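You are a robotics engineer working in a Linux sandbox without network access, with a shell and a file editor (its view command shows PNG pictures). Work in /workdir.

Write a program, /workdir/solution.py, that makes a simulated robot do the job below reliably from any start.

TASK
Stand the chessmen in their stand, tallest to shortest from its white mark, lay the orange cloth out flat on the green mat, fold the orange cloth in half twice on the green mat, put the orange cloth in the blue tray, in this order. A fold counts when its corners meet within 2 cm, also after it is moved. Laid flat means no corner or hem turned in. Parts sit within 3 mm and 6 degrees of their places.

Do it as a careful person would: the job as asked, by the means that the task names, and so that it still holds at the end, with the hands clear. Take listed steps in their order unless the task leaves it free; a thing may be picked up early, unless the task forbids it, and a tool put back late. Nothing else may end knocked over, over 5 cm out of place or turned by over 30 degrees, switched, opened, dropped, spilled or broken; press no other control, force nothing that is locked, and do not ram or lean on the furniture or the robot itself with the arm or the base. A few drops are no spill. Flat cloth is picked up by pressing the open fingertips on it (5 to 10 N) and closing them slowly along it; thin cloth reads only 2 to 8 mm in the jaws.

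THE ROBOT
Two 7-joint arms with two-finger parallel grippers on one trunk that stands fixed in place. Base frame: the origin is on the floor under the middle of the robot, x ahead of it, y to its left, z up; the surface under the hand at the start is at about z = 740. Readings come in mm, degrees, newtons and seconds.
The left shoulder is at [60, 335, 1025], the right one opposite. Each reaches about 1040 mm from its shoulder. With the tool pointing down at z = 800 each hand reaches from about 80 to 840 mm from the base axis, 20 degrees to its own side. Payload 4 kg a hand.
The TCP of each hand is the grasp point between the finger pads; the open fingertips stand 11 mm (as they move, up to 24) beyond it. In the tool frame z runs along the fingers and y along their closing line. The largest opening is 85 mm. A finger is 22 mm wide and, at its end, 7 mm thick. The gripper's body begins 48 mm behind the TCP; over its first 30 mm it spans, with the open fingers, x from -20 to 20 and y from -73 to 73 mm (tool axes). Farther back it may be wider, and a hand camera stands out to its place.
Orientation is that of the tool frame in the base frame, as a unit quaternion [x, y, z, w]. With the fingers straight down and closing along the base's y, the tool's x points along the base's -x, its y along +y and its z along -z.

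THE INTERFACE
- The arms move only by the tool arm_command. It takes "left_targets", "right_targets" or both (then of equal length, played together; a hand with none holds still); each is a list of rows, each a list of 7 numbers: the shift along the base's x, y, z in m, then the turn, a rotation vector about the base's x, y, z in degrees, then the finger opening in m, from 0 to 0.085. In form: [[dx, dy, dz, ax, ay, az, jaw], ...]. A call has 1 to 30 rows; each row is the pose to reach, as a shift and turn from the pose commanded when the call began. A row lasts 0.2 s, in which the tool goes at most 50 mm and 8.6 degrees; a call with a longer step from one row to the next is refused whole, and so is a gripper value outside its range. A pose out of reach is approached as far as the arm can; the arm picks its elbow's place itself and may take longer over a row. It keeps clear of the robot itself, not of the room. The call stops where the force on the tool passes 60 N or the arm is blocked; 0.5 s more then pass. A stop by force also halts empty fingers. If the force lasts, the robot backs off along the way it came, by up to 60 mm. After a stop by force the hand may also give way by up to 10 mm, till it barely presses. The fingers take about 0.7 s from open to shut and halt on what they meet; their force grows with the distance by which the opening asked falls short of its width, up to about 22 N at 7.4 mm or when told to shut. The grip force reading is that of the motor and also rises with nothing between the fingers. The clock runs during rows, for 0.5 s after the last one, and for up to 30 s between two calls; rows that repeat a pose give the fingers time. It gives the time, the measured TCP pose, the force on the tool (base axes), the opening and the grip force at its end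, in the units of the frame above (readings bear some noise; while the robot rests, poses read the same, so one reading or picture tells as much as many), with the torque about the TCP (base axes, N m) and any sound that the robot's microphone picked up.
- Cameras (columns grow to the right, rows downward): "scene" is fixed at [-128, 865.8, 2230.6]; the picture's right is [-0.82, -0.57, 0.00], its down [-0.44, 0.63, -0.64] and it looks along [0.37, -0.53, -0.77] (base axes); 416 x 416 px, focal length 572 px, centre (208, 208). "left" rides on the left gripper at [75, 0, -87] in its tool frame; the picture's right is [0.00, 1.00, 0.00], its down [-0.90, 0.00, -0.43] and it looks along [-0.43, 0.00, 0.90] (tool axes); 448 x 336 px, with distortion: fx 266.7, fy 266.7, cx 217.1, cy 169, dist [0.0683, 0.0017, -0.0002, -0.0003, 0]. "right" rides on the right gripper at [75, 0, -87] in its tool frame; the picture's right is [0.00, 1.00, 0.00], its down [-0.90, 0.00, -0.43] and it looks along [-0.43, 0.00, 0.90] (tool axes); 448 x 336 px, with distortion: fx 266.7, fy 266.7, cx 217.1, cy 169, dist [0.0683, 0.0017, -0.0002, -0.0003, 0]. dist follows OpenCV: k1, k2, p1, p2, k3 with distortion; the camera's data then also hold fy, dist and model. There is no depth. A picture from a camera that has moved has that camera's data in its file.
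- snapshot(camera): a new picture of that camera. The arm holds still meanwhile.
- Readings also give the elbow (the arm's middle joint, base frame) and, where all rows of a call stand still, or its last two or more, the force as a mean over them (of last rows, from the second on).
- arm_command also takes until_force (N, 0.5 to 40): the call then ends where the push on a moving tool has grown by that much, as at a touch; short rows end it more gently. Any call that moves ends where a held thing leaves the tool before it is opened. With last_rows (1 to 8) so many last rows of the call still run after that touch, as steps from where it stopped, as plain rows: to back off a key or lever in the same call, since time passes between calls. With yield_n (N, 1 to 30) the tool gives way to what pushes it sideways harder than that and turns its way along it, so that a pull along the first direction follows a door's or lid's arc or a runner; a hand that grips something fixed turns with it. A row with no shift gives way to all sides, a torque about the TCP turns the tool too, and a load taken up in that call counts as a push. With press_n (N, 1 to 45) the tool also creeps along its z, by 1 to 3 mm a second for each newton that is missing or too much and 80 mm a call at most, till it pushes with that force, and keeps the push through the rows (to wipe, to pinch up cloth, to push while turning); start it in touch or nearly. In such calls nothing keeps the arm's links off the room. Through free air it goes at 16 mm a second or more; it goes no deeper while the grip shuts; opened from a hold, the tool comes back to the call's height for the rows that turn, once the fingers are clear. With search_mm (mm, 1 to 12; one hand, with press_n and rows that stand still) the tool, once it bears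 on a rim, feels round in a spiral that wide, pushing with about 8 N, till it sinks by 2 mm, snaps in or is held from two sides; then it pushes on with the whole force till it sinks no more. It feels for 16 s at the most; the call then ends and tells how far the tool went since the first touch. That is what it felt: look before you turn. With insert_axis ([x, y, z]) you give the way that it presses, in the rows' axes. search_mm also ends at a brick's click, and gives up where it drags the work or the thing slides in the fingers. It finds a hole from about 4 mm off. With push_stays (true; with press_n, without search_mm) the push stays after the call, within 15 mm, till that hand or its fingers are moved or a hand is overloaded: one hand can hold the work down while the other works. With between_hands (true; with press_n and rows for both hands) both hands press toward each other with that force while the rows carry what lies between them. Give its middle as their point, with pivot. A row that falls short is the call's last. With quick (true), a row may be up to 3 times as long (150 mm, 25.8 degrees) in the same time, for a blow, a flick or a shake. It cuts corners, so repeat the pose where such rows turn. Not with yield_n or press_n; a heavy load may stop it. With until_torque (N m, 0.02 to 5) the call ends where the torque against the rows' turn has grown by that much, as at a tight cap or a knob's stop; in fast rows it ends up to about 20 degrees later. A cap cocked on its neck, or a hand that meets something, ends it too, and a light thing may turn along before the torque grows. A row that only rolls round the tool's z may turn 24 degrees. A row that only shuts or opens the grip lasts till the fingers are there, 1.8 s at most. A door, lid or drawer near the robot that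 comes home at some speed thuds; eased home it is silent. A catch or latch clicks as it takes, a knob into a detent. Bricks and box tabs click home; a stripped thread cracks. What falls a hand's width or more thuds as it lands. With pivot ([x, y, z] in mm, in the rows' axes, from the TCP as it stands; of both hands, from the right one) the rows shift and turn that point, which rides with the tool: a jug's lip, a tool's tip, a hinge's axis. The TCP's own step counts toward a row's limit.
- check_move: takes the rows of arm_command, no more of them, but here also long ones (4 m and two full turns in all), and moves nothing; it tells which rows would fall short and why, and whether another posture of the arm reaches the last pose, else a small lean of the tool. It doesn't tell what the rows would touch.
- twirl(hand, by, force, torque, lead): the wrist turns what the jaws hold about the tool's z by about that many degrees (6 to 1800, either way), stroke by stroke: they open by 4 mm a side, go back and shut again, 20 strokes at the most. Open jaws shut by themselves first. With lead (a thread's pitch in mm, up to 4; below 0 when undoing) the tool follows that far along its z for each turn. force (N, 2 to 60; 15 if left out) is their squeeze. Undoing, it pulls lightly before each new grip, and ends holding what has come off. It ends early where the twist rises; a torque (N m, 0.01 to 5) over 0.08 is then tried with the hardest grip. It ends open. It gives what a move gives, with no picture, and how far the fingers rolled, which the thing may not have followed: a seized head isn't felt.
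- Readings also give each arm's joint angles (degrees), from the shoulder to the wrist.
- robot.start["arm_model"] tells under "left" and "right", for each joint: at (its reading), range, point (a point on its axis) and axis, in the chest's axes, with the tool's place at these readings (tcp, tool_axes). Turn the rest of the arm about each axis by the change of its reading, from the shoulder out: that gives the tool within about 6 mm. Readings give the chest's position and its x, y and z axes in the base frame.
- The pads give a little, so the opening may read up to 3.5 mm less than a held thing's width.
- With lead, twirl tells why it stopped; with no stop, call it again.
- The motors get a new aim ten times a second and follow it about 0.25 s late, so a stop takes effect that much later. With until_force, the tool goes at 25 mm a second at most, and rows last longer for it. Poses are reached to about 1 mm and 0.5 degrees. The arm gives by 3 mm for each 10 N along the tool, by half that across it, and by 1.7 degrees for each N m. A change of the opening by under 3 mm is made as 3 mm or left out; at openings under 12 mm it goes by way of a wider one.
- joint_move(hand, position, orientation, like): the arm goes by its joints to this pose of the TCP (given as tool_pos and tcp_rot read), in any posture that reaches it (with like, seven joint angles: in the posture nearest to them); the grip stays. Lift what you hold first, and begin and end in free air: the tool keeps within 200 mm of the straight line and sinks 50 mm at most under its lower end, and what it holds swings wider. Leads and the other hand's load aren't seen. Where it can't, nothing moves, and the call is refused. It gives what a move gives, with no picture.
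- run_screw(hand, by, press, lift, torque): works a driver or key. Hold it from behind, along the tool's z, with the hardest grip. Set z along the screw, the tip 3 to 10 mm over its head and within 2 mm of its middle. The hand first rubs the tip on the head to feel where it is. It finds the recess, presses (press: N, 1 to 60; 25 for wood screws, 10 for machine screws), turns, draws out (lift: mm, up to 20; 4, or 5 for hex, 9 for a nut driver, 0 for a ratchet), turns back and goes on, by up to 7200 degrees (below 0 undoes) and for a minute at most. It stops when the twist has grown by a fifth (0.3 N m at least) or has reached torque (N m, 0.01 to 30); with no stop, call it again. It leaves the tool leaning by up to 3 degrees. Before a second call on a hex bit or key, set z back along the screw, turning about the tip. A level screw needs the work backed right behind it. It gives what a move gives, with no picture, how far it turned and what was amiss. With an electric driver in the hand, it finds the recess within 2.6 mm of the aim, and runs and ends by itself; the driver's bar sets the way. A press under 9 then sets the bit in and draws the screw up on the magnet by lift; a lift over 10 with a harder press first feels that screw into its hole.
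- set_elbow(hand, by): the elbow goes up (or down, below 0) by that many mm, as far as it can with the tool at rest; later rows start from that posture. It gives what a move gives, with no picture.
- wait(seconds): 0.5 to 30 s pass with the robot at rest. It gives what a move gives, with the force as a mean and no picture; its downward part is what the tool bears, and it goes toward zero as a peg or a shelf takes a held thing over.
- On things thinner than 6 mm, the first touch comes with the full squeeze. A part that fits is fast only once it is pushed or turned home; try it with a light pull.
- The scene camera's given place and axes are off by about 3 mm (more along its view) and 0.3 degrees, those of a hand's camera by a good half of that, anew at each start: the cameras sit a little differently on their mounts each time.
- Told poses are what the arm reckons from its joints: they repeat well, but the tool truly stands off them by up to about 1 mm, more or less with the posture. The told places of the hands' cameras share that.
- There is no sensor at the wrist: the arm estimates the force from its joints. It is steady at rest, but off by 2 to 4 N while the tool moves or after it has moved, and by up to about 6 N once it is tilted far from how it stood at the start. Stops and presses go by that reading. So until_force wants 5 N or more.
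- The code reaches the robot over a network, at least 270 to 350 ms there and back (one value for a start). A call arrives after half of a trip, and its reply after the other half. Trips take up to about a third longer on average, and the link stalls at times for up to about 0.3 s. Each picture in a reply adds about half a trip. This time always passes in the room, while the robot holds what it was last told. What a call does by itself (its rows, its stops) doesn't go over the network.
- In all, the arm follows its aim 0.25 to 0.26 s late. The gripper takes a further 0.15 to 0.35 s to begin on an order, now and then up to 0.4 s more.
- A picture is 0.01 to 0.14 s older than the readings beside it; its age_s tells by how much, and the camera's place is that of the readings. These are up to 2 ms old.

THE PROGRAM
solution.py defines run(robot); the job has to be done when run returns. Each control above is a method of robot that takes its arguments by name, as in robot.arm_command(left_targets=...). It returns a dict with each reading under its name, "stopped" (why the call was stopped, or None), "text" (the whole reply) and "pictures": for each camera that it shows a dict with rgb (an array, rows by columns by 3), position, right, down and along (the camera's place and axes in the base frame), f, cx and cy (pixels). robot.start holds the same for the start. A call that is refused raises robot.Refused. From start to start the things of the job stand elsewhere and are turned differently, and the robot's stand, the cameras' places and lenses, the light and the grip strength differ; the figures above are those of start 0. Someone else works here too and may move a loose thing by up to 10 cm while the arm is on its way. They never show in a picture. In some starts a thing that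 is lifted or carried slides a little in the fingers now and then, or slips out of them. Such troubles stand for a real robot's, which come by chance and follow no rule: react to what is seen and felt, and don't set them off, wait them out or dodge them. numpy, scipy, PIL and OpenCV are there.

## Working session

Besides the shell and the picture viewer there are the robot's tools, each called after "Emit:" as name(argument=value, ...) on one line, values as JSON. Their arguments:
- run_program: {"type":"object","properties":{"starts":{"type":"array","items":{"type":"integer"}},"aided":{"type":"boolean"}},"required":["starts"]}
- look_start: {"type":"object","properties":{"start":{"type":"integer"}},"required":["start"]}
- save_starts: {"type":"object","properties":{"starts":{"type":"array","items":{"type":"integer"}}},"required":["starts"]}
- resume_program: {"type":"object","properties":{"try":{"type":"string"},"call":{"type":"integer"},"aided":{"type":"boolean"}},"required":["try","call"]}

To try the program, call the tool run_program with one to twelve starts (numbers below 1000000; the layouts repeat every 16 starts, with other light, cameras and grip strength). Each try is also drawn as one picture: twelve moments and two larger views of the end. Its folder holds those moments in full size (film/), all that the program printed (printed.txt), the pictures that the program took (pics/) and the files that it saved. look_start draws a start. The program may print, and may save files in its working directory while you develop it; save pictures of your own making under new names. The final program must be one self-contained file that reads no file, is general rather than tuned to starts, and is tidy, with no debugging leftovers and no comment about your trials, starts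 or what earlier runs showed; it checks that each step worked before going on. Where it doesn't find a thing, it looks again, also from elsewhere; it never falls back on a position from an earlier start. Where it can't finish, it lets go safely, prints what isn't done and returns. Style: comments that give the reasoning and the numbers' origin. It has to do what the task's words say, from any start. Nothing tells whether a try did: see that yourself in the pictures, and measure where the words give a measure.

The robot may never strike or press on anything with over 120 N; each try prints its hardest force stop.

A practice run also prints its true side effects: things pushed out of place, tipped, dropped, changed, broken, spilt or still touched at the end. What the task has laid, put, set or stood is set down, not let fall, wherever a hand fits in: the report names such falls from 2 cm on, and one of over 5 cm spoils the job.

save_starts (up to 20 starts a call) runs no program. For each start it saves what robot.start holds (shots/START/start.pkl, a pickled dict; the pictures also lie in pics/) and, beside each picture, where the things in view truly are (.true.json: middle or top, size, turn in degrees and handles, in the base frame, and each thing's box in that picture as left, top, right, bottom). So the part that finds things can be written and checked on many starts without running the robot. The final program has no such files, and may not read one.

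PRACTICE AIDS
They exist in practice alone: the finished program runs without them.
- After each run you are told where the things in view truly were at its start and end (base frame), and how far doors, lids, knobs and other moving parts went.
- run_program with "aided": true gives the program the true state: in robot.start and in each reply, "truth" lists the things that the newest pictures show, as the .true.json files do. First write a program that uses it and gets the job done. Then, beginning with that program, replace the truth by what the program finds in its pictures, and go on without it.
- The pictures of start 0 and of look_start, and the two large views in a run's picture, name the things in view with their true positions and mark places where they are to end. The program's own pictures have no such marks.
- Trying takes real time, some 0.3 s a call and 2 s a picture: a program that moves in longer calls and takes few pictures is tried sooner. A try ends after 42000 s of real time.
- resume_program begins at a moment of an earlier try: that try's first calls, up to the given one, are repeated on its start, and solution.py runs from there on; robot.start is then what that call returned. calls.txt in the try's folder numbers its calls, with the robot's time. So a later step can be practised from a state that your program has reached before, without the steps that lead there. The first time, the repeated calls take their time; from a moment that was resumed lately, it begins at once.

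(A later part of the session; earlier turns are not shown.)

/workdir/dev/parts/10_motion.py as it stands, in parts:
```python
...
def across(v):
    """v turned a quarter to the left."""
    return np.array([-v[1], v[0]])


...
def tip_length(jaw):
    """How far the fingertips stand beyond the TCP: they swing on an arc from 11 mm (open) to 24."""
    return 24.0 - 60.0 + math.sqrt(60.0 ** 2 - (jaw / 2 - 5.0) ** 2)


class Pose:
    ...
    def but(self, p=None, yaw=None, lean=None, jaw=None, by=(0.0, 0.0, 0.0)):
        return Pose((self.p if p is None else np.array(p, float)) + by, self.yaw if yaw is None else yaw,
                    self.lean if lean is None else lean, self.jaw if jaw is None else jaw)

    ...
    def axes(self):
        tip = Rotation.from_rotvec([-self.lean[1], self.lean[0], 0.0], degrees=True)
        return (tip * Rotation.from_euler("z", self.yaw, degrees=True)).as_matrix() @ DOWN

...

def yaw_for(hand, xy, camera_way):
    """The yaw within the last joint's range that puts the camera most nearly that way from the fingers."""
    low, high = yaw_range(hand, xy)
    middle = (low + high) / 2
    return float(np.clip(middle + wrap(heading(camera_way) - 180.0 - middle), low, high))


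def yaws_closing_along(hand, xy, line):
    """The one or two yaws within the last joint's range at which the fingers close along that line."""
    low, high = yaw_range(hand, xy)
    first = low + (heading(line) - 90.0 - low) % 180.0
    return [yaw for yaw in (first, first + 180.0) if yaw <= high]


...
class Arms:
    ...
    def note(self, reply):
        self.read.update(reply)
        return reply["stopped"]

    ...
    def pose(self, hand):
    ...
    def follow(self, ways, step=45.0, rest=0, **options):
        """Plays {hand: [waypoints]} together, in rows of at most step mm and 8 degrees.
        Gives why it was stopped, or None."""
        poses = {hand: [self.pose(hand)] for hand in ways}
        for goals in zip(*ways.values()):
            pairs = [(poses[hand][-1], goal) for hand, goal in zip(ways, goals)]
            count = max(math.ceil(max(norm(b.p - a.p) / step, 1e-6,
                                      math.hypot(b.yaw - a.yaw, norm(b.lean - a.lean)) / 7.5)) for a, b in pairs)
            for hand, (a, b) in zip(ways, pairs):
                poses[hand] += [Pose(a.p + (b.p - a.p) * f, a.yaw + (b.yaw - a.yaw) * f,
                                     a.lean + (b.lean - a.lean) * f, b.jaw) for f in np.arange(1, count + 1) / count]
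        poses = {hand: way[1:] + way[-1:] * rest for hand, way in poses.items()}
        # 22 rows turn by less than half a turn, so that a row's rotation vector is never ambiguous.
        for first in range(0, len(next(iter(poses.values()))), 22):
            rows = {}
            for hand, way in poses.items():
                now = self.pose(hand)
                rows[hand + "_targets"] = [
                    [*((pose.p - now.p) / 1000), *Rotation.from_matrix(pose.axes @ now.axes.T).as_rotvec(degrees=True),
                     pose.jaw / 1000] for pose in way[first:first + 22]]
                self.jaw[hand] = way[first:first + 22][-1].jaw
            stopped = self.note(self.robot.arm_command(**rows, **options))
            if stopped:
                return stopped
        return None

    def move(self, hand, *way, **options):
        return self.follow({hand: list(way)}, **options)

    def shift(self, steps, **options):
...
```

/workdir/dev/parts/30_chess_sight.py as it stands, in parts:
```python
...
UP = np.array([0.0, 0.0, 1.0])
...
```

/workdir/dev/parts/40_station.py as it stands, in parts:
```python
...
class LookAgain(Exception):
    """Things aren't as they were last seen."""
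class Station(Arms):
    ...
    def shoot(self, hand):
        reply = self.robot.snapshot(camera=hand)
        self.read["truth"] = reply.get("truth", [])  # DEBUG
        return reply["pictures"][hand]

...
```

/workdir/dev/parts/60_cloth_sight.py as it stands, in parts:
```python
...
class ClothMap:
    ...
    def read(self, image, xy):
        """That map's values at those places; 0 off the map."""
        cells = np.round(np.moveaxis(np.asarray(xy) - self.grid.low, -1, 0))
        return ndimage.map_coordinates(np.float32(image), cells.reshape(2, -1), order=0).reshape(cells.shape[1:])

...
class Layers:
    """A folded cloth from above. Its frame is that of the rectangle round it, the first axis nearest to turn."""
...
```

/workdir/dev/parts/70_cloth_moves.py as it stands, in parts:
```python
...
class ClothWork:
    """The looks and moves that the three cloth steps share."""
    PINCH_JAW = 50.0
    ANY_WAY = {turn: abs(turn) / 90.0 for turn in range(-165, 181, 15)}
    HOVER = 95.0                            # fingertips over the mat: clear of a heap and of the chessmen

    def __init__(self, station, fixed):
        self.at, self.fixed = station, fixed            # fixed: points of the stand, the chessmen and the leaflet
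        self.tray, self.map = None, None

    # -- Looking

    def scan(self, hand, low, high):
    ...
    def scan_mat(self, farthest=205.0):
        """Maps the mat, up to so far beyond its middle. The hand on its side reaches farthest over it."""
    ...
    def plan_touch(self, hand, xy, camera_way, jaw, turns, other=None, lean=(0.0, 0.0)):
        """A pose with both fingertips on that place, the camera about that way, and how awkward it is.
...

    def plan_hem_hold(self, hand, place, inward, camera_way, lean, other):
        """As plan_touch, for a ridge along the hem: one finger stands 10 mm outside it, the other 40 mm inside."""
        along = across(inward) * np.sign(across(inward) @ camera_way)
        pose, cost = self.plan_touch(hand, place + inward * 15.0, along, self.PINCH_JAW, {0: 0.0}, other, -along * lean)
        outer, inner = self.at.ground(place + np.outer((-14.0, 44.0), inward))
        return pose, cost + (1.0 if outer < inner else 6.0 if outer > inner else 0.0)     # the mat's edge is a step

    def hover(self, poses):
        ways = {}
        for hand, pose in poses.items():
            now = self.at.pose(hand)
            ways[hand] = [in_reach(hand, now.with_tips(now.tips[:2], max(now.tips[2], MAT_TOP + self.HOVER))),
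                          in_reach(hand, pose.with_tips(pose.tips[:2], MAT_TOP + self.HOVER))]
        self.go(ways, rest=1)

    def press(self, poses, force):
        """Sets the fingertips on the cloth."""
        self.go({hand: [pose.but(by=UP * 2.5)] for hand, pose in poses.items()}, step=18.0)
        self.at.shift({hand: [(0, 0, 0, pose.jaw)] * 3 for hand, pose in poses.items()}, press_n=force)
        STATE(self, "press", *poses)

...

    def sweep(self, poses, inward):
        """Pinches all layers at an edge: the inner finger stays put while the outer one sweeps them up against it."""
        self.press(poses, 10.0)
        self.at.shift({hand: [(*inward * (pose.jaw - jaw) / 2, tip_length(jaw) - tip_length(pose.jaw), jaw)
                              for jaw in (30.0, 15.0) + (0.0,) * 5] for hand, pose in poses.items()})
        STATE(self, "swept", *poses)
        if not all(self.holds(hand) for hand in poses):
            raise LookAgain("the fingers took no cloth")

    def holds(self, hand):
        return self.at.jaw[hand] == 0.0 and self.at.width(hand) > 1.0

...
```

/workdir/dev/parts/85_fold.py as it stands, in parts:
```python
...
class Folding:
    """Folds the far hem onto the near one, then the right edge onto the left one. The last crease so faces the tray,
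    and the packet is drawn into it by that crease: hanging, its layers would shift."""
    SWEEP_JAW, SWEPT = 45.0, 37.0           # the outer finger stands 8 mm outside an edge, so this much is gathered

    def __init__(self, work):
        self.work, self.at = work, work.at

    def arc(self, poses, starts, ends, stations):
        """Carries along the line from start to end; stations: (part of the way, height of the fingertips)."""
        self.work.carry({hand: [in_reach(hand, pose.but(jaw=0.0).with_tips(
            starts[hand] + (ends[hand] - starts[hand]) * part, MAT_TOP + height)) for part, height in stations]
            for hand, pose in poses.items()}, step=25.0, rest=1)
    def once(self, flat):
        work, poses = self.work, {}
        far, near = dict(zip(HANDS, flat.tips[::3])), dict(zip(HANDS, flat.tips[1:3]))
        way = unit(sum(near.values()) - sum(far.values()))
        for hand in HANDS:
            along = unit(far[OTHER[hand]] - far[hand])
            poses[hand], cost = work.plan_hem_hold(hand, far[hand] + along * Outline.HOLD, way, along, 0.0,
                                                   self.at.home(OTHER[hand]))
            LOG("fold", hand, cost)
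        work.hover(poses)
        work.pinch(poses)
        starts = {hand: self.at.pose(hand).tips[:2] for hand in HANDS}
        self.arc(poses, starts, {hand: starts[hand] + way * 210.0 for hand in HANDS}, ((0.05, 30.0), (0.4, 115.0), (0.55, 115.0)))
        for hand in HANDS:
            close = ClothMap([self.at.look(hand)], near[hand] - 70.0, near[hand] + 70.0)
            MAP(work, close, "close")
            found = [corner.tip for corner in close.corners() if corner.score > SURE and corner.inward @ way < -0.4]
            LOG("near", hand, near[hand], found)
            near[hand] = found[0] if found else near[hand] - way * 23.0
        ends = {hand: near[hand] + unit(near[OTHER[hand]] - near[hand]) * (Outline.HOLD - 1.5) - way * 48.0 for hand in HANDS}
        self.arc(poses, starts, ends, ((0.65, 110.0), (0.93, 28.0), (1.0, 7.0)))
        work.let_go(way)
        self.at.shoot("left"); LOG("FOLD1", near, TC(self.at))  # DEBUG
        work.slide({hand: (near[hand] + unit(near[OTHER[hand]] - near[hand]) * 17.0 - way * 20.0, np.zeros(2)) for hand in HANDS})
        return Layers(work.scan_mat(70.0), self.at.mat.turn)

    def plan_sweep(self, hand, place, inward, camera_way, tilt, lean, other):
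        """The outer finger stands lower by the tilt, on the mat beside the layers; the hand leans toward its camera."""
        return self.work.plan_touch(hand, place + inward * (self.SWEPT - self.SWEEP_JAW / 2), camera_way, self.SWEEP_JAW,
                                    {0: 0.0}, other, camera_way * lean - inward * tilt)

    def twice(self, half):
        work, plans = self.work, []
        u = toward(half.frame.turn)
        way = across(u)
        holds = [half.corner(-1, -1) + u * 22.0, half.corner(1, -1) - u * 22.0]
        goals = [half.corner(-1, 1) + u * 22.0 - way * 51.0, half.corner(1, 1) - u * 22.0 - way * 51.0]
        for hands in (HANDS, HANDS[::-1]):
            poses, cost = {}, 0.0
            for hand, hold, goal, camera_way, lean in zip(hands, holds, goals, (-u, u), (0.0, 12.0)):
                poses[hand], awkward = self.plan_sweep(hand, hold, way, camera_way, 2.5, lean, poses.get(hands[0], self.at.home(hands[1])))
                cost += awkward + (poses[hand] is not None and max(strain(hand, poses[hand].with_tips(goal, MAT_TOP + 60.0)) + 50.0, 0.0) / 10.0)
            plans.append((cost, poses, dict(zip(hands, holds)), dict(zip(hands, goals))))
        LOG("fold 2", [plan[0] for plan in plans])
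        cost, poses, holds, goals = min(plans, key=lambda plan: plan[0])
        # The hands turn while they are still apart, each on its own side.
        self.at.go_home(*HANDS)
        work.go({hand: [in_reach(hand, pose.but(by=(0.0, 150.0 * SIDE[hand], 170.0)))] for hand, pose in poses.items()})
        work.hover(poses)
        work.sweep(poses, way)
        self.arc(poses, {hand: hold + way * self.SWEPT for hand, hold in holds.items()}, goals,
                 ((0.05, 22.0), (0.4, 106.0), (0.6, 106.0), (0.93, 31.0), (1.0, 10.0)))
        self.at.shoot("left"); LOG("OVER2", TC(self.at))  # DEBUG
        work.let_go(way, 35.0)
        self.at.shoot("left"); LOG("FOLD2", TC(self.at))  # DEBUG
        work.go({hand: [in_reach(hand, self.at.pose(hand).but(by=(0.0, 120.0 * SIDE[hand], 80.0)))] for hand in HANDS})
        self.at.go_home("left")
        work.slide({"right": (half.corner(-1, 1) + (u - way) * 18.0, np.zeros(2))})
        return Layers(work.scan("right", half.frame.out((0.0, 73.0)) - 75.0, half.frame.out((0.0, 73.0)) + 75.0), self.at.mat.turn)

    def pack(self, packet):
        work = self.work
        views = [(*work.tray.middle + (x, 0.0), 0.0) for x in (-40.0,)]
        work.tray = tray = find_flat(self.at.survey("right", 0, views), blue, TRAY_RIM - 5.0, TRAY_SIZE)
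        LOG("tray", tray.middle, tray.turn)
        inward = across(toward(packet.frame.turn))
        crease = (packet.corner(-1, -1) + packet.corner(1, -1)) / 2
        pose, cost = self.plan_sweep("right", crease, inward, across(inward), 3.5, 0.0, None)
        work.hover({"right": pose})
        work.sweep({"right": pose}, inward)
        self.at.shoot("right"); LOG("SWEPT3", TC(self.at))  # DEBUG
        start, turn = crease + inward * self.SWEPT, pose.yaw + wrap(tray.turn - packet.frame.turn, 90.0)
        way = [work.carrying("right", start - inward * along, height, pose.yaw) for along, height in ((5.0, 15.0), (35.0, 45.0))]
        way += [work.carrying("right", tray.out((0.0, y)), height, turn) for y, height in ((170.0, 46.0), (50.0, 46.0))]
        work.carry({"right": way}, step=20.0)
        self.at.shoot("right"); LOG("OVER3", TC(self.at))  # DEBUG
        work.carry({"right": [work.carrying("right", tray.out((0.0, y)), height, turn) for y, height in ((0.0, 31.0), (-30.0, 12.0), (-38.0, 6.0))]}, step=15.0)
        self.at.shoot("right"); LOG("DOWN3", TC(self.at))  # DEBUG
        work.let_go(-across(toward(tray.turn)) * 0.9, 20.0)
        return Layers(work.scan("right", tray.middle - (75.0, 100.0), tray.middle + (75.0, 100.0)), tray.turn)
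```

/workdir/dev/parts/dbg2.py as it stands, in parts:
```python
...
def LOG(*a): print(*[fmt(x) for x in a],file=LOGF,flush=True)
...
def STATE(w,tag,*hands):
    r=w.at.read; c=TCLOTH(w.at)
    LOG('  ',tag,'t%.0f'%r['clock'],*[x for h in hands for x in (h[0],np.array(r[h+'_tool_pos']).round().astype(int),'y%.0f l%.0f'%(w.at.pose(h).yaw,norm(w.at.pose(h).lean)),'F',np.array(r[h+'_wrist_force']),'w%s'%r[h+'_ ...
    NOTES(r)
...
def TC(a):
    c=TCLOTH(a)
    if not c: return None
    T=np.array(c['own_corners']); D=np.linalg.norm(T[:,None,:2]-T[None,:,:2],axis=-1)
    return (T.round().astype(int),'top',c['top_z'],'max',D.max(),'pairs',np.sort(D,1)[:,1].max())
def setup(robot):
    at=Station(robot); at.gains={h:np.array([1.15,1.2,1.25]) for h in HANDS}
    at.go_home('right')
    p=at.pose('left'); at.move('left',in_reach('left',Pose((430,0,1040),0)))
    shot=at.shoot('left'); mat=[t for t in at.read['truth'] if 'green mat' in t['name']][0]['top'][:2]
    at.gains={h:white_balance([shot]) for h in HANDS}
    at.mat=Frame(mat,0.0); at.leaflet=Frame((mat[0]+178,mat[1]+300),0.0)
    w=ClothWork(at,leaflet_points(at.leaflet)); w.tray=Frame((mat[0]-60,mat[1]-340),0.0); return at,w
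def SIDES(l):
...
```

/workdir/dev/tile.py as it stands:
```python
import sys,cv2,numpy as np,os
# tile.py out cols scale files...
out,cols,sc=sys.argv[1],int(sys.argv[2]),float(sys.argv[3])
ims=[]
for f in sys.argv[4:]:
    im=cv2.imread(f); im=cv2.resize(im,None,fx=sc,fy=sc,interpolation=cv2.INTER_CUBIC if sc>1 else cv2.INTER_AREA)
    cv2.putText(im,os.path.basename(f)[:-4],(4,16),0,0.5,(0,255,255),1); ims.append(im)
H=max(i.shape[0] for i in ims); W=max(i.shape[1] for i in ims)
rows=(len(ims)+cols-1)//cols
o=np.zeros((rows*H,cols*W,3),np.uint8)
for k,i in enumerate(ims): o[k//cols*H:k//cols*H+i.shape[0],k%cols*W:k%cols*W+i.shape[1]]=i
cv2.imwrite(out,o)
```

View /workdir/dev/v.png

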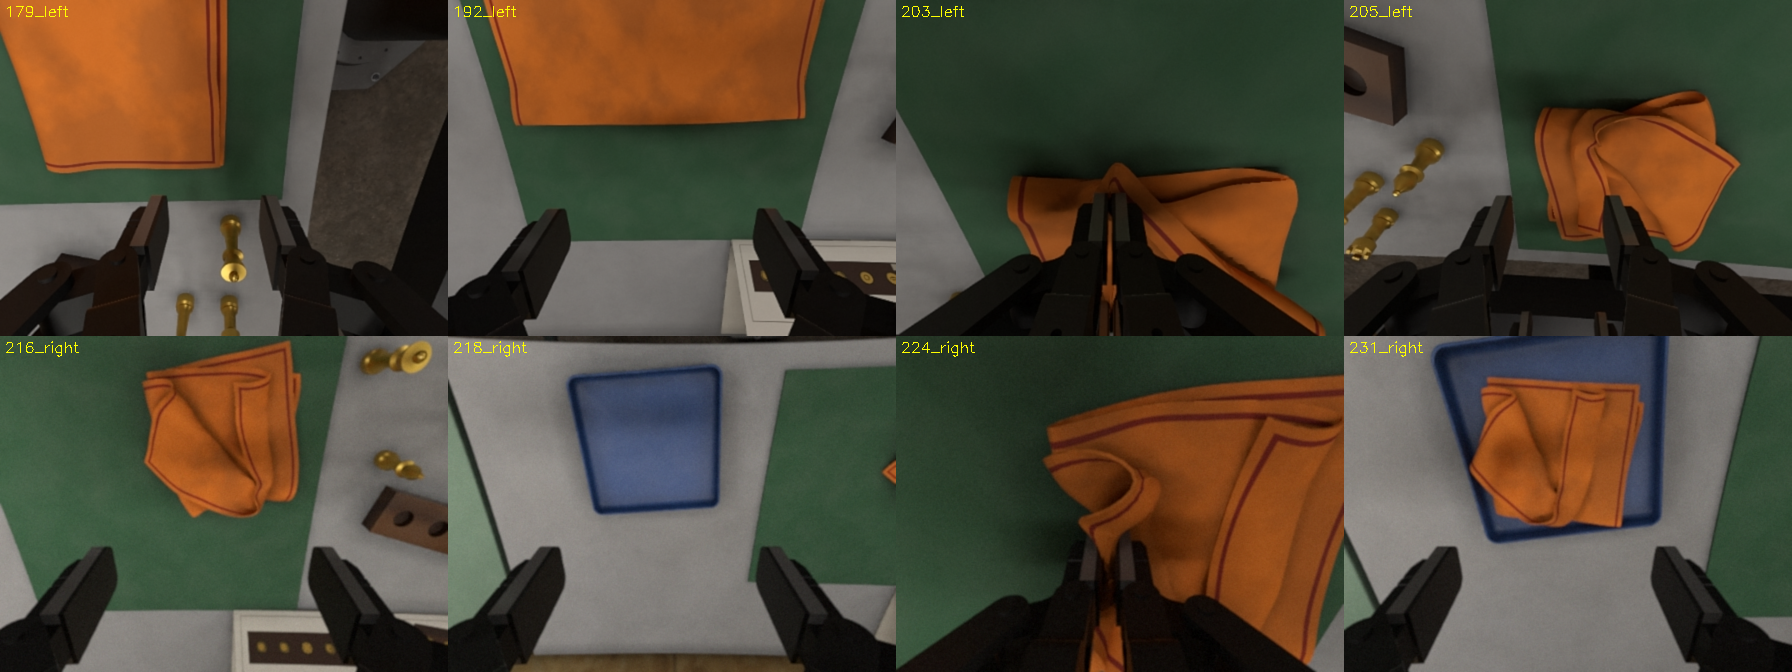

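View /workdir/dev/v2.png

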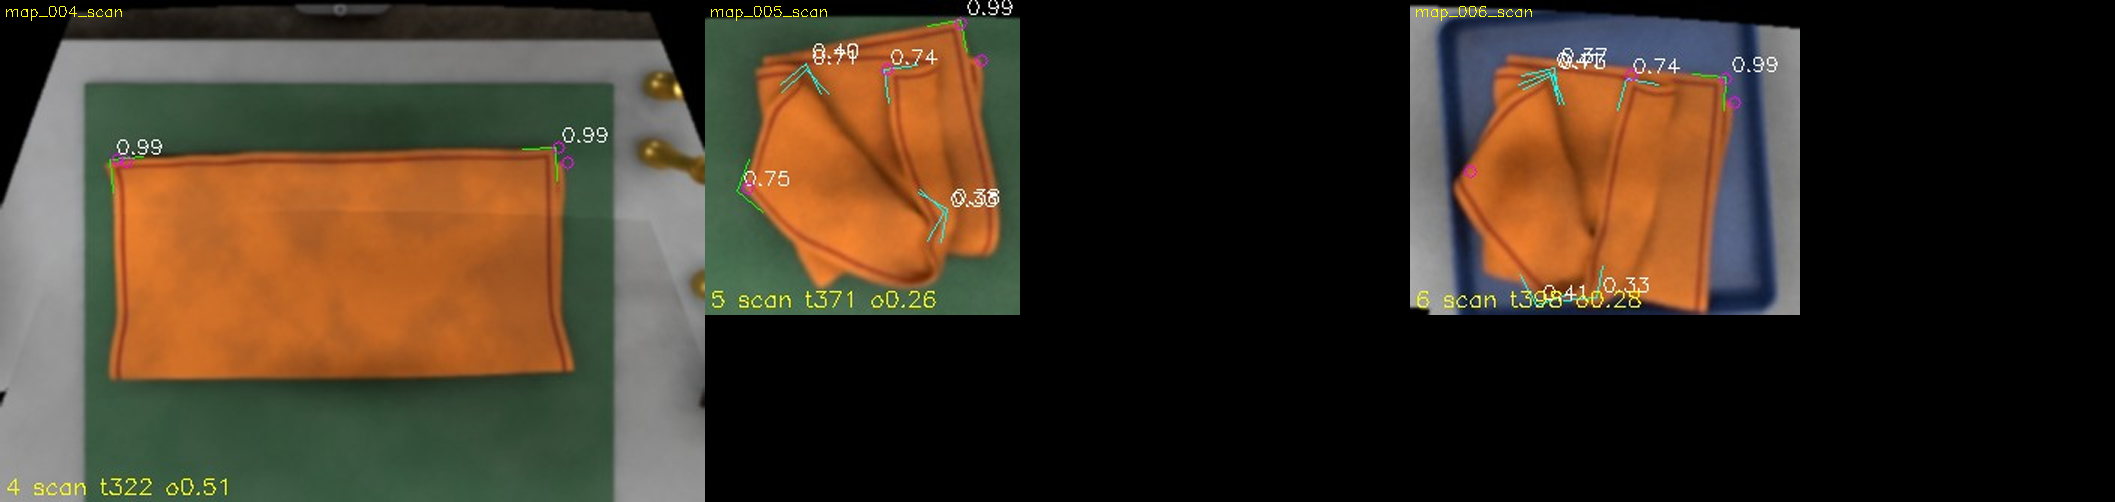

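```bash
cd /workdir && ls runs | head -40; for r in runs/01[6-9]_* runs/02[0-3]_*; do echo "== $r"; head -c 1500 $r/printed.txt | cut -c1-200 | head -14; done
```

```text
002_start0
003_start0
004_start0
005_start0
006_start0
007_start0
008_start0
009_start0
010_start0
011_start0
012_start0
013_start0
014_start0
015_start0
016_start0
017_start0
018_start0
019_start0
020_start0
021_start0
022_start0
023_start0
024_start0
025_start0
026_start0
027_start16
027_start17
027_start18
027_start19
027_start20
027_start21
027_start22
027_start23
029_start24
029_start25
029_start26
029_start27
030_start24
030_start25
030_start27
== runs/016_start0
spread t 199.5 left [472.5, 43.5, 770.5] F [-1.0, -0.8, 3.6] w 20.0 0.8 stop None | cloth ([[377.0, 75.0, 749.0], [373.0, 66.0, 766.0], [375.0, -221.0, 745.0], [384.0, -219.0, 745.0]], 766.0, 0.5) rea
spread t 199.5 right [484.8, -190.0, 770.6] F [-1.9, 0.4, 3.6] w 20.4 0.2 stop None | cloth ([[377.0, 75.0, 749.0], [373.0, 66.0, 766.0], [375.0, -221.0, 745.0], [384.0, -219.0, 745.0]], 766.0, 0.5) r
up t 201.5 right [485.0, -189.7, 829.3] F [1.7, -0.1, 0.4] w 20.4 0.1 stop None | cloth ([[377.0, 75.0, 749.0], [373.0, 66.0, 766.0], [375.0, -221.0, 745.0], [384.0, -219.0, 745.0]], 766.0, 0.5) real 
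park t 205.0 right [449.6, -380.7, 1000.4] F [1.6, 0.6, -0.1] w 85.2 0.2 stop None | cloth ([[377.0, 75.0, 749.0], [373.0, 66.0, 766.0], [375.0, -221.0, 745.0], [384.0, -219.0, 745.0]], 766.0, 0.5) re
miss [-4. -9. 17.] [-9. -2.  0.]
spread t 215.3 left [384.4, 43.8, 770.5] F [2.4, -0.7, 2.7] w 20.4 0.1 stop None | cloth ([[377.0, 75.0, 745.0], [354.0, 66.0, 759.0], [362.0, -226.0, 745.0], [384.0, -219.0, 745.0]], 761.0, 0.54) rea
spread t 215.3 right [385.3, -199.3, 770.8] F [3.3, -1.0, 2.6] w 20.4 1.0 stop None | cloth ([[377.0, 75.0, 745.0], [354.0, 66.0, 759.0], [362.0, -226.0, 745.0], [384.0, -219.0, 745.0]], 761.0, 0.54) 
up t 216.6 right [384.3, -199.6, 830.2] F [1.3, -0.1, 0.3] w 20.0 0.1 stop None | cloth ([[377.0, 75.0, 747.0], [354.0, 66.0, 759.0], [361.0, -225.0, 745.0], [384.0, -219.0, 746.0]], 761.0, 0.54) real
park t 220.6 right [449.9,
== runs/017_start0
   touch [ 449.9 -203.1  764.9] [-0.5, -1.4, 6.2] [0.04, 0.11, 0.04]
closed t 218.5 right [450.7, -176.7, 769.8] F [1.8, -2.6, 6.0] w 3.2 21.6 stop None | cloth ([[375.0, 72.0, 749.0], [371.0, 62.0, 765.0], [405.0, -193.0, 777.0], [421.0, -193.0, 772.0]], 793.0, 0.44) 
mid t 221.8 right [448.6, -86.9, 875.7] F [0.9, -0.1, 0.0] w 3.2 22.3 stop None | cloth ([[375.0, 72.0, 749.0], [372.0, 62.0, 766.0], [389.0, -76.0, 872.0], [406.0, -87.0, 876.0]], 882.0, 0.31) real 6
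over t 225.1 right [446.6, 43.6, 777.5] F [0.2, -1.0, 2.2] w 3.2 21.8 stop None | cloth ([[375.0, 72.0, 749.0], [369.0, 62.0, 765.0], [387.0, 46.0, 761.0], [402.0, 49.0, 769.0]], 779.0, 0.25) real 78
open t 227.5 right [446.6, 43.4, 777.4] F [0.2, -0.2, 0.3] w 45.2 0.0 stop None | cloth ([[374.0, 72.0, 748.0], [368.0, 62.0, 764.0], [383.0, 55.0, 760.0], [401.0, 52.0, 770.0]], 782.0, 0.25) real 89
end t 231.1 right [399.8, -19.9, 920.4] F [1.6, 0.0, -0.6] w 85.2 0.1 stop None | cloth ([[374.0, 72.0, 745.0], [366.0, 63.0, 761.0], [395.0, 99.0, 749.0], [404.0, 63.0, 769.0]], 780.0, 0.26) real 97
== runs/018_start0
above t 214.0 right [394.9, -205.8, 836.3] F [-0.3, -0.8, 1.6] w 45.2 0.1 stop None | cloth ([[377.0, 75.0, 749.0], [373.0, 66.0, 766.0], [375.0, -221.0, 745.0], [384.0, -219.0, 745.0]], 766.0, 0.5) r
   touch [ 396.2 -205.6  768.6] [-0.1, -0.9, 6.1]
   touch [ 503.2 -206.6  767.4] [1.1, -0.2, 7.6]
closed t 220.2 right [397.3, -182.0, 771.2] F [1.5, 1.0, 4.6] w 3.2 2.9 stop None | cloth ([[377.0, 75.0, 750.0], [372.0, 63.0, 765.0], [391.0, -182.0, 745.0], [393.0, -205.0, 748.0]], 766.0, 0.46) re
closed t 220.2 left [504.6, -184.9, 770.8] F [0.8, -1.0, 7.4] w 3.2 21.4 stop None | cloth ([[377.0, 75.0, 750.0], [372.0, 63.0, 765.0], [391.0, -182.0, 745.0], [393.0, -205.0, 748.0]], 766.0, 0.46) r
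[47.5, 73.7, 2.9, 28.3, -7.5, 84.1, -45.4] [12.8, 34.8, -17.0, 128.8, 52.4, 15.3, 103.1]
mid t 224.2 right [392.8, -96.7, 872.5] F [2.6, 2.1, -0.9] w 2.4 21.5 stop None | cloth ([[377.0, 75.0, 750.0], [372.0, 63.0, 765.0], [386.0, -97.0, 847.0], [452.0, -159.0, 788.0]], 863.0, 0.34) real 
over t 227.5 right [392.6, 40.2, 781.1] F [3.5, 0.8, 4.2] w 2.4 22.6 stop None | cloth ([[376.0, 74.0, 750.0], [366.0, 61.0, 758.0], [386.0, 40.0, 756.0], [462.0, -44.0, 779.0]], 779.0, 0.25) real 60
open t 229.7 right [391.0, 59.3, 778.5] F [1.1, 0.3, 0.3] w 45.2 0.0 stop None | cloth ([[376.0, 75.0, 748.0], [369.0, 64.0, 762.0], [390.0, 77.0, 764.0], [469.0, -43.0, 766.0]], 773.0, 0.26) real 70
up t 232.3 right [391.1, 73.9, 879.6] F [-0.3, 0.0, -0.6] w 45.2 0.0 stop None | cloth ([[
== runs/019_start0
above t 214.6 right [402.6, -206.8, 835.4] F [-0.7, -0.1, 1.5] w 45.2 0.1 stop None | cloth ([[377.0, 75.0, 749.0], [373.0, 66.0, 766.0], [375.0, -221.0, 745.0], [384.0, -219.0, 745.0]], 766.0, 0.5) r
    > left hand out of reach, approached as far as the arm can: row 3 (row 3: joint 4 at its end (1 is at the shoulder); short by 45.0 mm and 5.0 degrees)
   touch [ 402.5 -206.3  803.3] [0.4, -0.5, 0.7]
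   touch [ 515.3 -175.5  825.7] [-0.3, -1.1, -1.3]
closed t 220.0 right [402.6, -183.8, 805.5] F [0.2, -2.0, 1.1] w 0.0 18.1 stop None | cloth ([[377.0, 75.0, 749.0], [373.0, 66.0, 766.0], [375.0, -221.0, 745.0], [384.0, -219.0, 745.0]], 766.0, 0.5) r
closed t 220.0 left [515.4, -153.1, 827.9] F [0.8, -1.4, -1.9] w 0.0 17.8 stop None | cloth ([[377.0, 75.0, 749.0], [373.0, 66.0, 766.0], [375.0, -221.0, 745.0], [384.0, -219.0, 745.0]], 766.0, 0.5) r
[44.6, 69.7, 4.7, 27.2, -10.6, 91.5, -42.0] [-4.1, 35.8, -35.3, 119.3, 33.4, 33.5, 125.7]
mid t 224.4 right [398.9, -97.7, 873.4] F [1.5, 0.3, -0.5] w 0.0 17.6 stop None | cloth ([[377.0, 75.0, 749.0], [373.0, 66.0, 766.0], [375.0, -221.0, 745.0], [384.0, -219.0, 745.0]], 766.0, 0.5) real 
over t 228.4 right [396.5, 31.0, 778.7] F [1.9, -0.5, 0.6] w 0.0 17.8 stop None | cloth ([[377.0, 75.0, 749.0], [373.0, 66.0, 766.0], [377.0, -218.0, 745.0], [385.0, -218.0, 745.0]], 766.0, 0.5) real 
open t 230.6 right [396.6, 51.1, 779.0] F [0.6, -0.9, -0.4] w 45.2 0.0 stop None | cloth ([[376.0, 75.0, 749.0], [372.0, 66.0, 76
== runs/020_start0
-7.105427357601002e-15 5.329070518200751e-15
above t217 l [402,58,827] F[0.7,-0.2,-1.3] w45.2/0.1 r [510,56,829] F[1.1,-0.3,0.6] w45.2/0.0 | [[377,75,749],[373,66,766],[375,-221,745],[384,-219,745]] top766 0.5
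touch t220 l [402,58,767] F[-0.2,1.1,10.3] w46.0/1.4 r [510,56,768] F[2.5,-0.3,7.8] w46.0/1.1 | [[376,76,750],[378,67,766],[377,-216,745],[386,-217,745]] top778 0.49
closed t222 l [403,35,770] F[-0.8,1.6,12.2] w7.2/7.7 r [508,36,770] F[1.6,3.6,5.4] w2.4/21.7 | [[376,38,746],[387,22,785],[378,-216,745],[387,-217,745]] top785 0.44
[18.6, 45.5, -31.5, 106.4, 36.0, 35.8, 109.0] [34.3, 60.3, -4.5, 60.7, -1.8, 69.5, -35.8] -0.45836379150819084 -179.76966551819424
mid t226 l [402,-51,868] F[-0.3,-0.5,-0.8] w3.2/21.9 r [508,-53,871] F[2.4,-0.9,-0.9] w2.4/21.9 | [[375,-49,844],[381,-66,880],[378,-216,745],[387,-217,745]] top881 0.31
over t230 l [404,-183,782] F[0.7,-0.8,2.9] w3.6/21.9 r [512,-183,781] F[2.4,-0.9,4.6] w2.4/21.3 | [[377,-181,758],[380,-196,793],[380,-218,745],[387,-217,745]] top793 0.24
open t232 l [404,-201,778] F[0.9,-0.5,-1.7] w45.2/0.0 r [511,-201,779] F[1.6,0.6,-0.2] w45.2/0.1 | [[379,-207,777],[376,-231,769],[378,-222,745],[387,-218,745]] top783 0.25
up t235 l [404,-216,879] F[0.2,-1.3,-1.8] w45.2/0.1 r [511,-216,880] F[2.2,0.7,-0.1] w45.2/0.1 | [[375,-223,769],[372,-237,745],[379,-222,745],[387,-218,745]] top770 0.27
end t238 | [[375,-223,769],[372,-237,745],[379,-222,745],[387,-218,745]] top770 0.27
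== runs/021_start0
start t238 | [[375,-223,769],[372,-237,745],[379,-222,745],[387,-218,745]] top770 0.27
pat t247 r [388,-209,773] F[0.5,0.1,5.7] w20.4/0.1 | [[386,-229,749],[371,-237,745],[379,-222,746],[387,-218,745]] top774 0.26
up t249 r [387,-210,882] F[0.8,-0.3,-0.6] w20.4/0.0 | [[381,-230,755],[372,-237,745],[379,-222,745],[387,-218,745]] top768 0.27
above t255 r [447,-98,827] F[0.9,-1.1,1.1] w45.6/0.1 | [[381,-230,755],[372,-237,745],[379,-222,745],[387,-218,745]] top768 0.27
touch t258 r [448,-98,767] F[-0.3,-0.4,10.6] w46.4/1.4 | [[381,-230,755],[372,-237,745],[379,-222,745],[386,-218,745]] top769 0.26
closed t260 r [447,-118,770] F[-1.4,3.6,12.6] w4.0/21.9 | [[376,-226,752],[369,-233,745],[375,-218,746],[385,-215,745]] top775 0.23
lift t264 r [447,-211,917] F[0.9,0.7,1.0] w3.6/22.2 | [[382,-238,790],[399,-218,760],[389,-195,779],[390,-194,770]] top917 0.11
over t268 r [482,-476,924] F[0.4,0.6,0.4] w3.6/21.7 | [[417,-506,797],[435,-492,766],[425,-465,785],[426,-464,776]] top924 0.11
half t272 r [481,-427,844] F[0.7,-0.6,0.2] w3.6/22.0 | [[416,-483,746],[435,-505,745],[418,-442,746],[425,-444,745]] top846 0.17
down t274 r [483,-367,776] F[-0.1,-2.2,6.8] w4.0/21.8 | [[417,-476,745],[434,-501,745],[418,-439,747],[425,-443,745]] top783 0.24
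open t276 r [482,-348,773] F[1.6,0.3,1.4] w45.6/0.0 | [[414,-462,745],[429,-485,745],[418,-438,747],[427,-440,745]] top780 0.26
end t281 r [521,-406,920] F[0.6,1.5,0.4] w85.2/0.0 | [[414,-462,745],[429,-485,745],[418,-438,747],[427,-440,745]] top780 0
== runs/022_start0
start t253 | [[381,-230,755],[372,-237,745],[379,-222,745],[387,-218,745]] top768 0.27
above t257 r [447,-216,826] F[1.0,0.0,1.0] w50.4/0.1 | [[381,-230,755],[372,-237,745],[379,-222,745],[387,-218,745]] top768 0.27
touch t260 r [448,-216,766] F[1.2,-2.1,9.2] w51.2/1.3 | [[381,-230,756],[372,-237,745],[379,-222,745],[387,-218,745]] top768 0.27
closed t262 r [449,-188,771] F[0.0,2.1,10.1] w6.8/9.3 | [[392,-182,796],[414,-225,765],[411,-218,758],[390,-218,752]] top796 0.23
lift t265 r [447,-240,824] F[0.7,0.6,-0.8] w4.8/21.5 | [[380,-244,838],[410,-278,816],[398,-263,811],[364,-226,752]] top838 0.23
over t268 r [482,-330,829] F[0.0,-0.3,0.1] w4.8/21.2 | [[415,-334,843],[446,-368,821],[434,-354,816],[368,-252,752]] top843 0.26
down t271 r [482,-440,774] F[0.4,2.1,1.5] w5.2/21.9 | [[416,-433,790],[446,-478,766],[430,-459,764],[379,-328,768]] top790 0.28
open t274 r [482,-461,773] F[0.4,0.6,-0.4] w45.2/0.0 | [[412,-484,764],[432,-505,745],[429,-480,745],[382,-335,757]] top798 0.31
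end t278 r [520,-406,920] F[0.2,-0.2,1.1] w85.2/0.0 | [[410,-487,756],[432,-505,745],[429,-480,745],[382,-334,757]] top797 0.31
== runs/023_start0
start t253 | [[381,-230,755],[372,-237,745],[379,-222,745],[387,-218,745]] top768 0.27
above t261 r [446,-98,826] F[-0.2,0.4,0.8] w45.6/0.0 | [[381,-230,755],[372,-237,745],[379,-222,745],[387,-218,745]] top768 0.27
touch t264 r [447,-98,767] F[0.2,0.1,10.0] w46.0/1.0 | [[381,-230,755],[372,-237,745],[379,-222,745],[387,-218,745]] top769 0.26
closed t267 r [448,-120,771] F[-1.3,-0.6,10.4] w4.0/21.9 | [[375,-228,752],[368,-234,745],[375,-218,746],[385,-215,745]] top776 0.23
lift t271 r [447,-193,919] F[1.4,0.0,-0.2] w3.6/21.8 | [[379,-213,790],[391,-192,767],[387,-186,784],[398,-187,783]] top923 0.09
turned t278 r [467,-117,924] F[0.3,-0.2,0.2] w3.6/22.4 | [[534,-97,792],[517,-113,766],[521,-120,783],[517,-126,788]] top927 0.09
trail t282 r [472,-217,815] F[1.0,0.4,0.7] w3.6/22.2 | [[541,-120,745],[522,-106,745],[525,-150,745],[516,-156,745]] top818 0.2
over t285 r [479,-357,813] F[1.0,1.8,-0.1] w3.6/21.9 | [[545,-255,745],[530,-231,745],[525,-250,745],[520,-260,745]] top816 0.23
down t288 r [484,-447,774] F[1.2,2.7,2.3] w3.6/21.3 | [[554,-338,747],[537,-313,745],[531,-329,746],[525,-334,745]] top781 0.24
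open t291 r [485,-465,774] F[2.5,0.5,-0.5] w45.2/0.1 | [[555,-351,746],[537,-327,745],[531,-342,746],[526,-347,745]] top772 0.28
end t295 r [520,-406,920] F[-0.1,-0.3,-0.1] w85.2/0.0 | [[555,-351,746],[537,-327,745],[531,-342,746],[526,-347,745]] top772 0.28
```

```bash
cd /workdir && python3 - <<'E'
import re
p='dev/parts/10_motion.py'; s=open(p).read()
old=s[s.index('        # 22 rows turn by less'):s.index('    def move(self, hand')]
new='''        # 22 rows turn by less than half a turn, so that a row's rotation vector is never ambiguous.
        for first in range(0, len(next(iter(poses.values()))), 22):
            stopped = self.play({hand: [self.pose(hand)] + way[first:first + 22] for hand, way in poses.items()},
                                **options)
            if stopped:
                return stopped
        return None

    def play(self, ways, **options):
        """One call, a row to each pose after the first, which stands for the pose that is commanded now."""
        rows = {hand + "_targets": [
            [*(pose.p - way[0].p) / 1000, *Rotation.from_matrix(pose.axes @ way[0].axes.T).as_rotvec(degrees=True),
             pose.jaw / 1000] for pose in way[1:]] for hand, way in ways.items()}
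        self.jaw.update({hand: way[-1].jaw for hand, way in ways.items()})
        return self.note(self.robot.arm_command(**rows, **options))

'''
s=s.replace(old,new)
old=s[s.index('def yaw_for('):s.index('def yaws_closing_along')]
s=s.replace(old,'')
open(p,'w').write(s)

p='dev/parts/70_cloth_moves.py'; s=open(p).read()
old=s[s.index('    def sweep(self'):s.index('    def holds(self')]
new='''    def sweep(self, poses, inward, thickness):
        """Pinches all layers at an edge and leaves the rest where it lies: the inner finger stays put on them while
        the outer one sweeps them up against it. The hand tilts ever more, to keep the outer finger on the mat."""
        def tilted(pose, jaw):
            tilt = min(math.degrees(thickness / (jaw + 7.0)), 10.0)                 # a fingertip is 7 mm thick
            new = pose.but(lean=pose.lean - inward * tilt, jaw=jaw)
            was, now = (p.axes @ (0.0, np.sign(p.axes[:2, 1] @ inward) * p.jaw / 2, tip_length(p.jaw)) for p in (pose, new))
            return new.but(by=was - now + UP * thickness)

        jaws = [*np.arange(self.SWEEP_JAW, 11.0, -3.0), 4.0, 4.0, 4.0, 4.0, 4.0]
        ways = {hand: [tilted(pose, jaw) for jaw in jaws] for hand, pose in poses.items()}
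        self.hover({hand: way[0] for hand, way in ways.items()})
        self.press({hand: way[0] for hand, way in ways.items()}, 10.0)
        # The fingers follow their orders a row later than the arm does.
        self.at.play({hand: way[:1] + [pose.but(jaw=jaw * (jaw > 4.0)) for pose, jaw in zip(way, jaws[1:])]
                      for hand, way in ways.items()})
        STATE(self, "swept", *poses)
        if not all(self.holds(hand) for hand in poses):
            raise LookAgain("the fingers took no cloth")

'''
s=s.replace(old,new).replace('''    PINCH_JAW = 50.0
''','''    PINCH_JAW = 50.0
    SWEEP_JAW, SWEPT = 48.0, 39.0           # the outer finger stands 9 mm outside an edge, so this much is gathered
''')
open(p,'w').write(s)
E
cat > dev/parts/e6.py <<'E'
def run(robot):
    at,w=setup(robot); f=Folding(w)
    h=Layers(w.scan_mat(70.0), at.mat.turn); SIDES(h)
    p=f.twice(h); SIDES(p)
E
python3 - <<'E'
p='/workdir/dev/parts/85_fold.py'; s=open(p).read()
s=s.replace('''    SWEEP_JAW, SWEPT = 45.0, 37.0           # the outer finger stands 8 mm outside an edge, so this much is gathered
''','')
old=s[s.index('    def plan_sweep'):s.index('    def twice')]
s=s.replace(old,'''    def plan_sweep(self, hand, place, inward, camera_way, lean, other):
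        """The pose to gather an edge from at that place; the hand leans toward its camera."""
        work = self.work
        return work.plan_touch(hand, place + inward * (work.SWEPT - work.SWEEP_JAW / 2), camera_way, work.SWEEP_JAW,
                               {0: 0.0}, other, camera_way * lean)

''')
s=s.replace('camera_way, 2.5, lean,','camera_way, lean,').replace('''        work.hover(poses)
        work.sweep(poses, way)
''','''        work.sweep(poses, way, 3.3)
        self.at.shoot("left"); self.at.shoot("right"); LOG("SWEPT2", TC(self.at))  # DEBUG
''').replace('self.SWEPT','work.SWEPT').replace('across(inward), 3.5, 0.0, None)','across(inward), 0.0, None)').replace('''        work.hover({"right": pose})
        work.sweep({"right": pose}, inward)''','''        work.sweep({"right": pose}, inward, 5.5)''')
open(p,'w').write(s)
E
bash dev/mk.sh dev/parts/e6.py 2>&1 || cat dev/mk.sh; cat dev/mk.sh; python3 dev/undef.py
```

```text
cat: dev/parts/e6.py: No such file or directory
#!/bin/bash
cd /workdir/dev/parts; cat [0-9][0-9]_*.py dbg2.py ${1:-run.py} > /workdir/solution.py; python3 -c "import ast;ast.parse(open('/workdir/solution.py').read())"
```

```bash
cd /workdir && bash dev/mk.sh e6.py && python3 dev/undef.py; cat > dev/lg.sh <<'E'
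#!/bin/bash
# lg.sh [run glob] [pattern]: the newest run's log without the plain moves
d=${1:-$(ls -d /workdir/runs/* | tail -1)}
grep -v "^  go t" $d/log.txt | grep -E "${2:-.}" | cut -c1-${W:-250}
E
chmod +x dev/lg.sh
```

```text
(no output)
```

Emit:
resume_program(try="039_start2", call=157, aided=true)

```text
start 2: the program ran to its end; ended at 383 s after 30 calls; force stops 0; side effects: none; picture: runs/040_start2/film.png
truly, at the start (base frame, mm): walnut display stand middle [564.0, 392.0, 750.0], turned -107.0 degrees; brass king middle [429.0, 331.0, 780.0], turned -112.0 degrees; brass queen middle [379.0, 227.0, 775.0], turned -27.0 degrees; brass bishop middle [470.0, 264.0, 770.0], turned 26.0 degrees; brass rook middle [381.0, 334.0, 765.0], turned -32.0 degrees; brass pawn middle [333.0, 231.0, 761.0], turned 56.0 degrees; brass pawn middle [425.0, 479.0, 761.0], turned -101.0 degrees; orange cloth middle [726.0, -320.0, 758.0], its own corners [[649.0, -272.0, 743.0], [640.0, -360.0, 753.0], [825.0, -323.0, 743.0], [736.0, -219.0, 743.0]], 32% lying open; green mat top [512.0, 20.0, 744.0], turned 90.0 degrees; blue tray top [431.0, -339.0, 744.0], turned 94.0 degrees; blue tray middle [431.0, -339.0, 752.0], turned -86.0 degrees; chessmen leaflet middle [786.0, 320.0, 873.0], turned -90.0 degrees
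truly, at the end (base frame, mm): walnut display stand middle [564.0, 392.0, 750.0], turned -107.0 degrees; brass king middle [429.0, 331.0, 780.0], turned -112.0 degrees; brass queen middle [379.0, 227.0, 775.0], turned -27.0 degrees; brass bishop middle [470.0, 264.0, 770.0], turned 26.0 degrees; brass rook middle [381.0, 334.0, 765.0], turned -32.0 degrees; brass pawn middle [333.0, 231.0, 761.0], turned 56.0 degrees; brass pawn middle [425.0, 479.0, 761.0], turned -101.0 degrees; orange cloth middle [449.0, 83.0, 751.0], its own corners [[358.0, 154.0, 745.0], [386.0, 164.0, 745.0], [491.0, -8.0, 745.0], [373.0, 159.0, 750.0]], 29% lying open; green mat top [512.0, 20.0, 744.0], turned 90.0 degrees; blue tray top [431.0, -339.0, 744.0], turned 94.0 degrees; chessmen leaflet middle [786.0, 320.0, 873.0], turned -90.0 degrees
```

```bash
cd /workdir && dev/lg.sh; R=runs/040_start2; ls $R/pics/*.png; python3 dev/tile.py dev/v.png 4 1.0 $(ls $R/pics/*.png | tail -5)
```

```text
MAP 1 scan t329 open 0.51 [[[375 154] 0.99 F e3] [[383 -143] 0.99 F e6]] | [[[375 157 747] [385 163 745] [384 -131 745] [383 -137 758]] 762.00 0.53]
LAYERS [453.3 11.5] 0.84 [151.2 307.1] [[[-1 0] [0 -1] [73.6 73.6]] [[-1 0] [0 1] [75.1 75.6]] [[0 1] [1 0] [147.5 146.5]] [[0 1] [-1 0] [149. 144.5]] [[0 -1] [-1 0] [149. 150.5]] [[0 -1] [1 0] [151.5 151.5]] [[1 0] [0 1] [73.1 nan]] [[1 0] [0 -1] [7
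fold 2 [2.21 1.20]
  press t345 r [404 -125 767] y1 l3 F [-0.3 0.9 10. ] w48.3 l [511 -127 768] y180 l12 F [2.7 0.8 6.7] w48.3
  swept t349 r [405 -107 770] y1 l10 F [1.6 -2.7 10.6] w2.4 l [511 -110 773] y181 l15 F [1.4 -1.2 9.3] w4.8
SWEPT2 [[[366 149 748] [385 163 745] [384 -110 744] [383 -104 746]] top 769.00 max 273.00 pairs 23.60]
OVER2 [[[363 150 747] [386 163 745] [490 -21 745] [377 109 751]] top 781.00 max 213.00 pairs 172.25]
  let go t358 l [507 148 862] y181 l12 F [0.4 0.9 0.6] w45.3 r [397 144 865] y1 l0 F [0.6 0.4 2.3] w45.3
FOLD2 [[[359 154 745] [386 164 745] [491 -8 745] [376 157 765]] top 784.00 max 208.97 pairs 201.12]
slide {'right': (array([394.3, 141.6]), array([0., 0.]))}
  press t375 r [394 141 772] y1 l0 F [1.2 1.6 3.8] w14.4
  drawn t377 r [394 141 772] y1 l0 F [0.9 1.4 4.1] w14.4
MAP 2 scan t382 open 0.29 [[[491 -11] 0.93 F e3] [[370 161] 0.74  e4] [[384 1] 0.49  e108] [[392 8] 0.48  e100] [[527 132] 0.16  e145]] | [[[358 154 745] [386 164 745] [491 -8 745] [373 159 750]] 780.00 0.29]
LAYERS [448.1 78.5] 4.21 [168.3 177.4] [[[-1 0] [0 -1] [73.7 74.2]] [[-1 0] [0 1] [83.2 77.2]] [[0 1] [1 0] [87.2 57.7]] [[0 1] [-1 0] [88.2 83.7]] [[0 -1] [-1 0] [74.2 nan]] [[0 -1] [1 0] [58.7 nan]] [[1 0] [0 1] [71.7 nan]] [[1 0] [0 -1] [56.7 nan]
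runs/040_start2/pics/193_left.png
runs/040_start2/pics/196_left.png
runs/040_start2/pics/198_left.png
runs/040_start2/pics/200_left.png
runs/040_start2/pics/209_left.png
runs/040_start2/pics/210_right.png
runs/040_start2/pics/212_left.png
runs/040_start2/pics/214_left.png
runs/040_start2/pics/227_right.png
```

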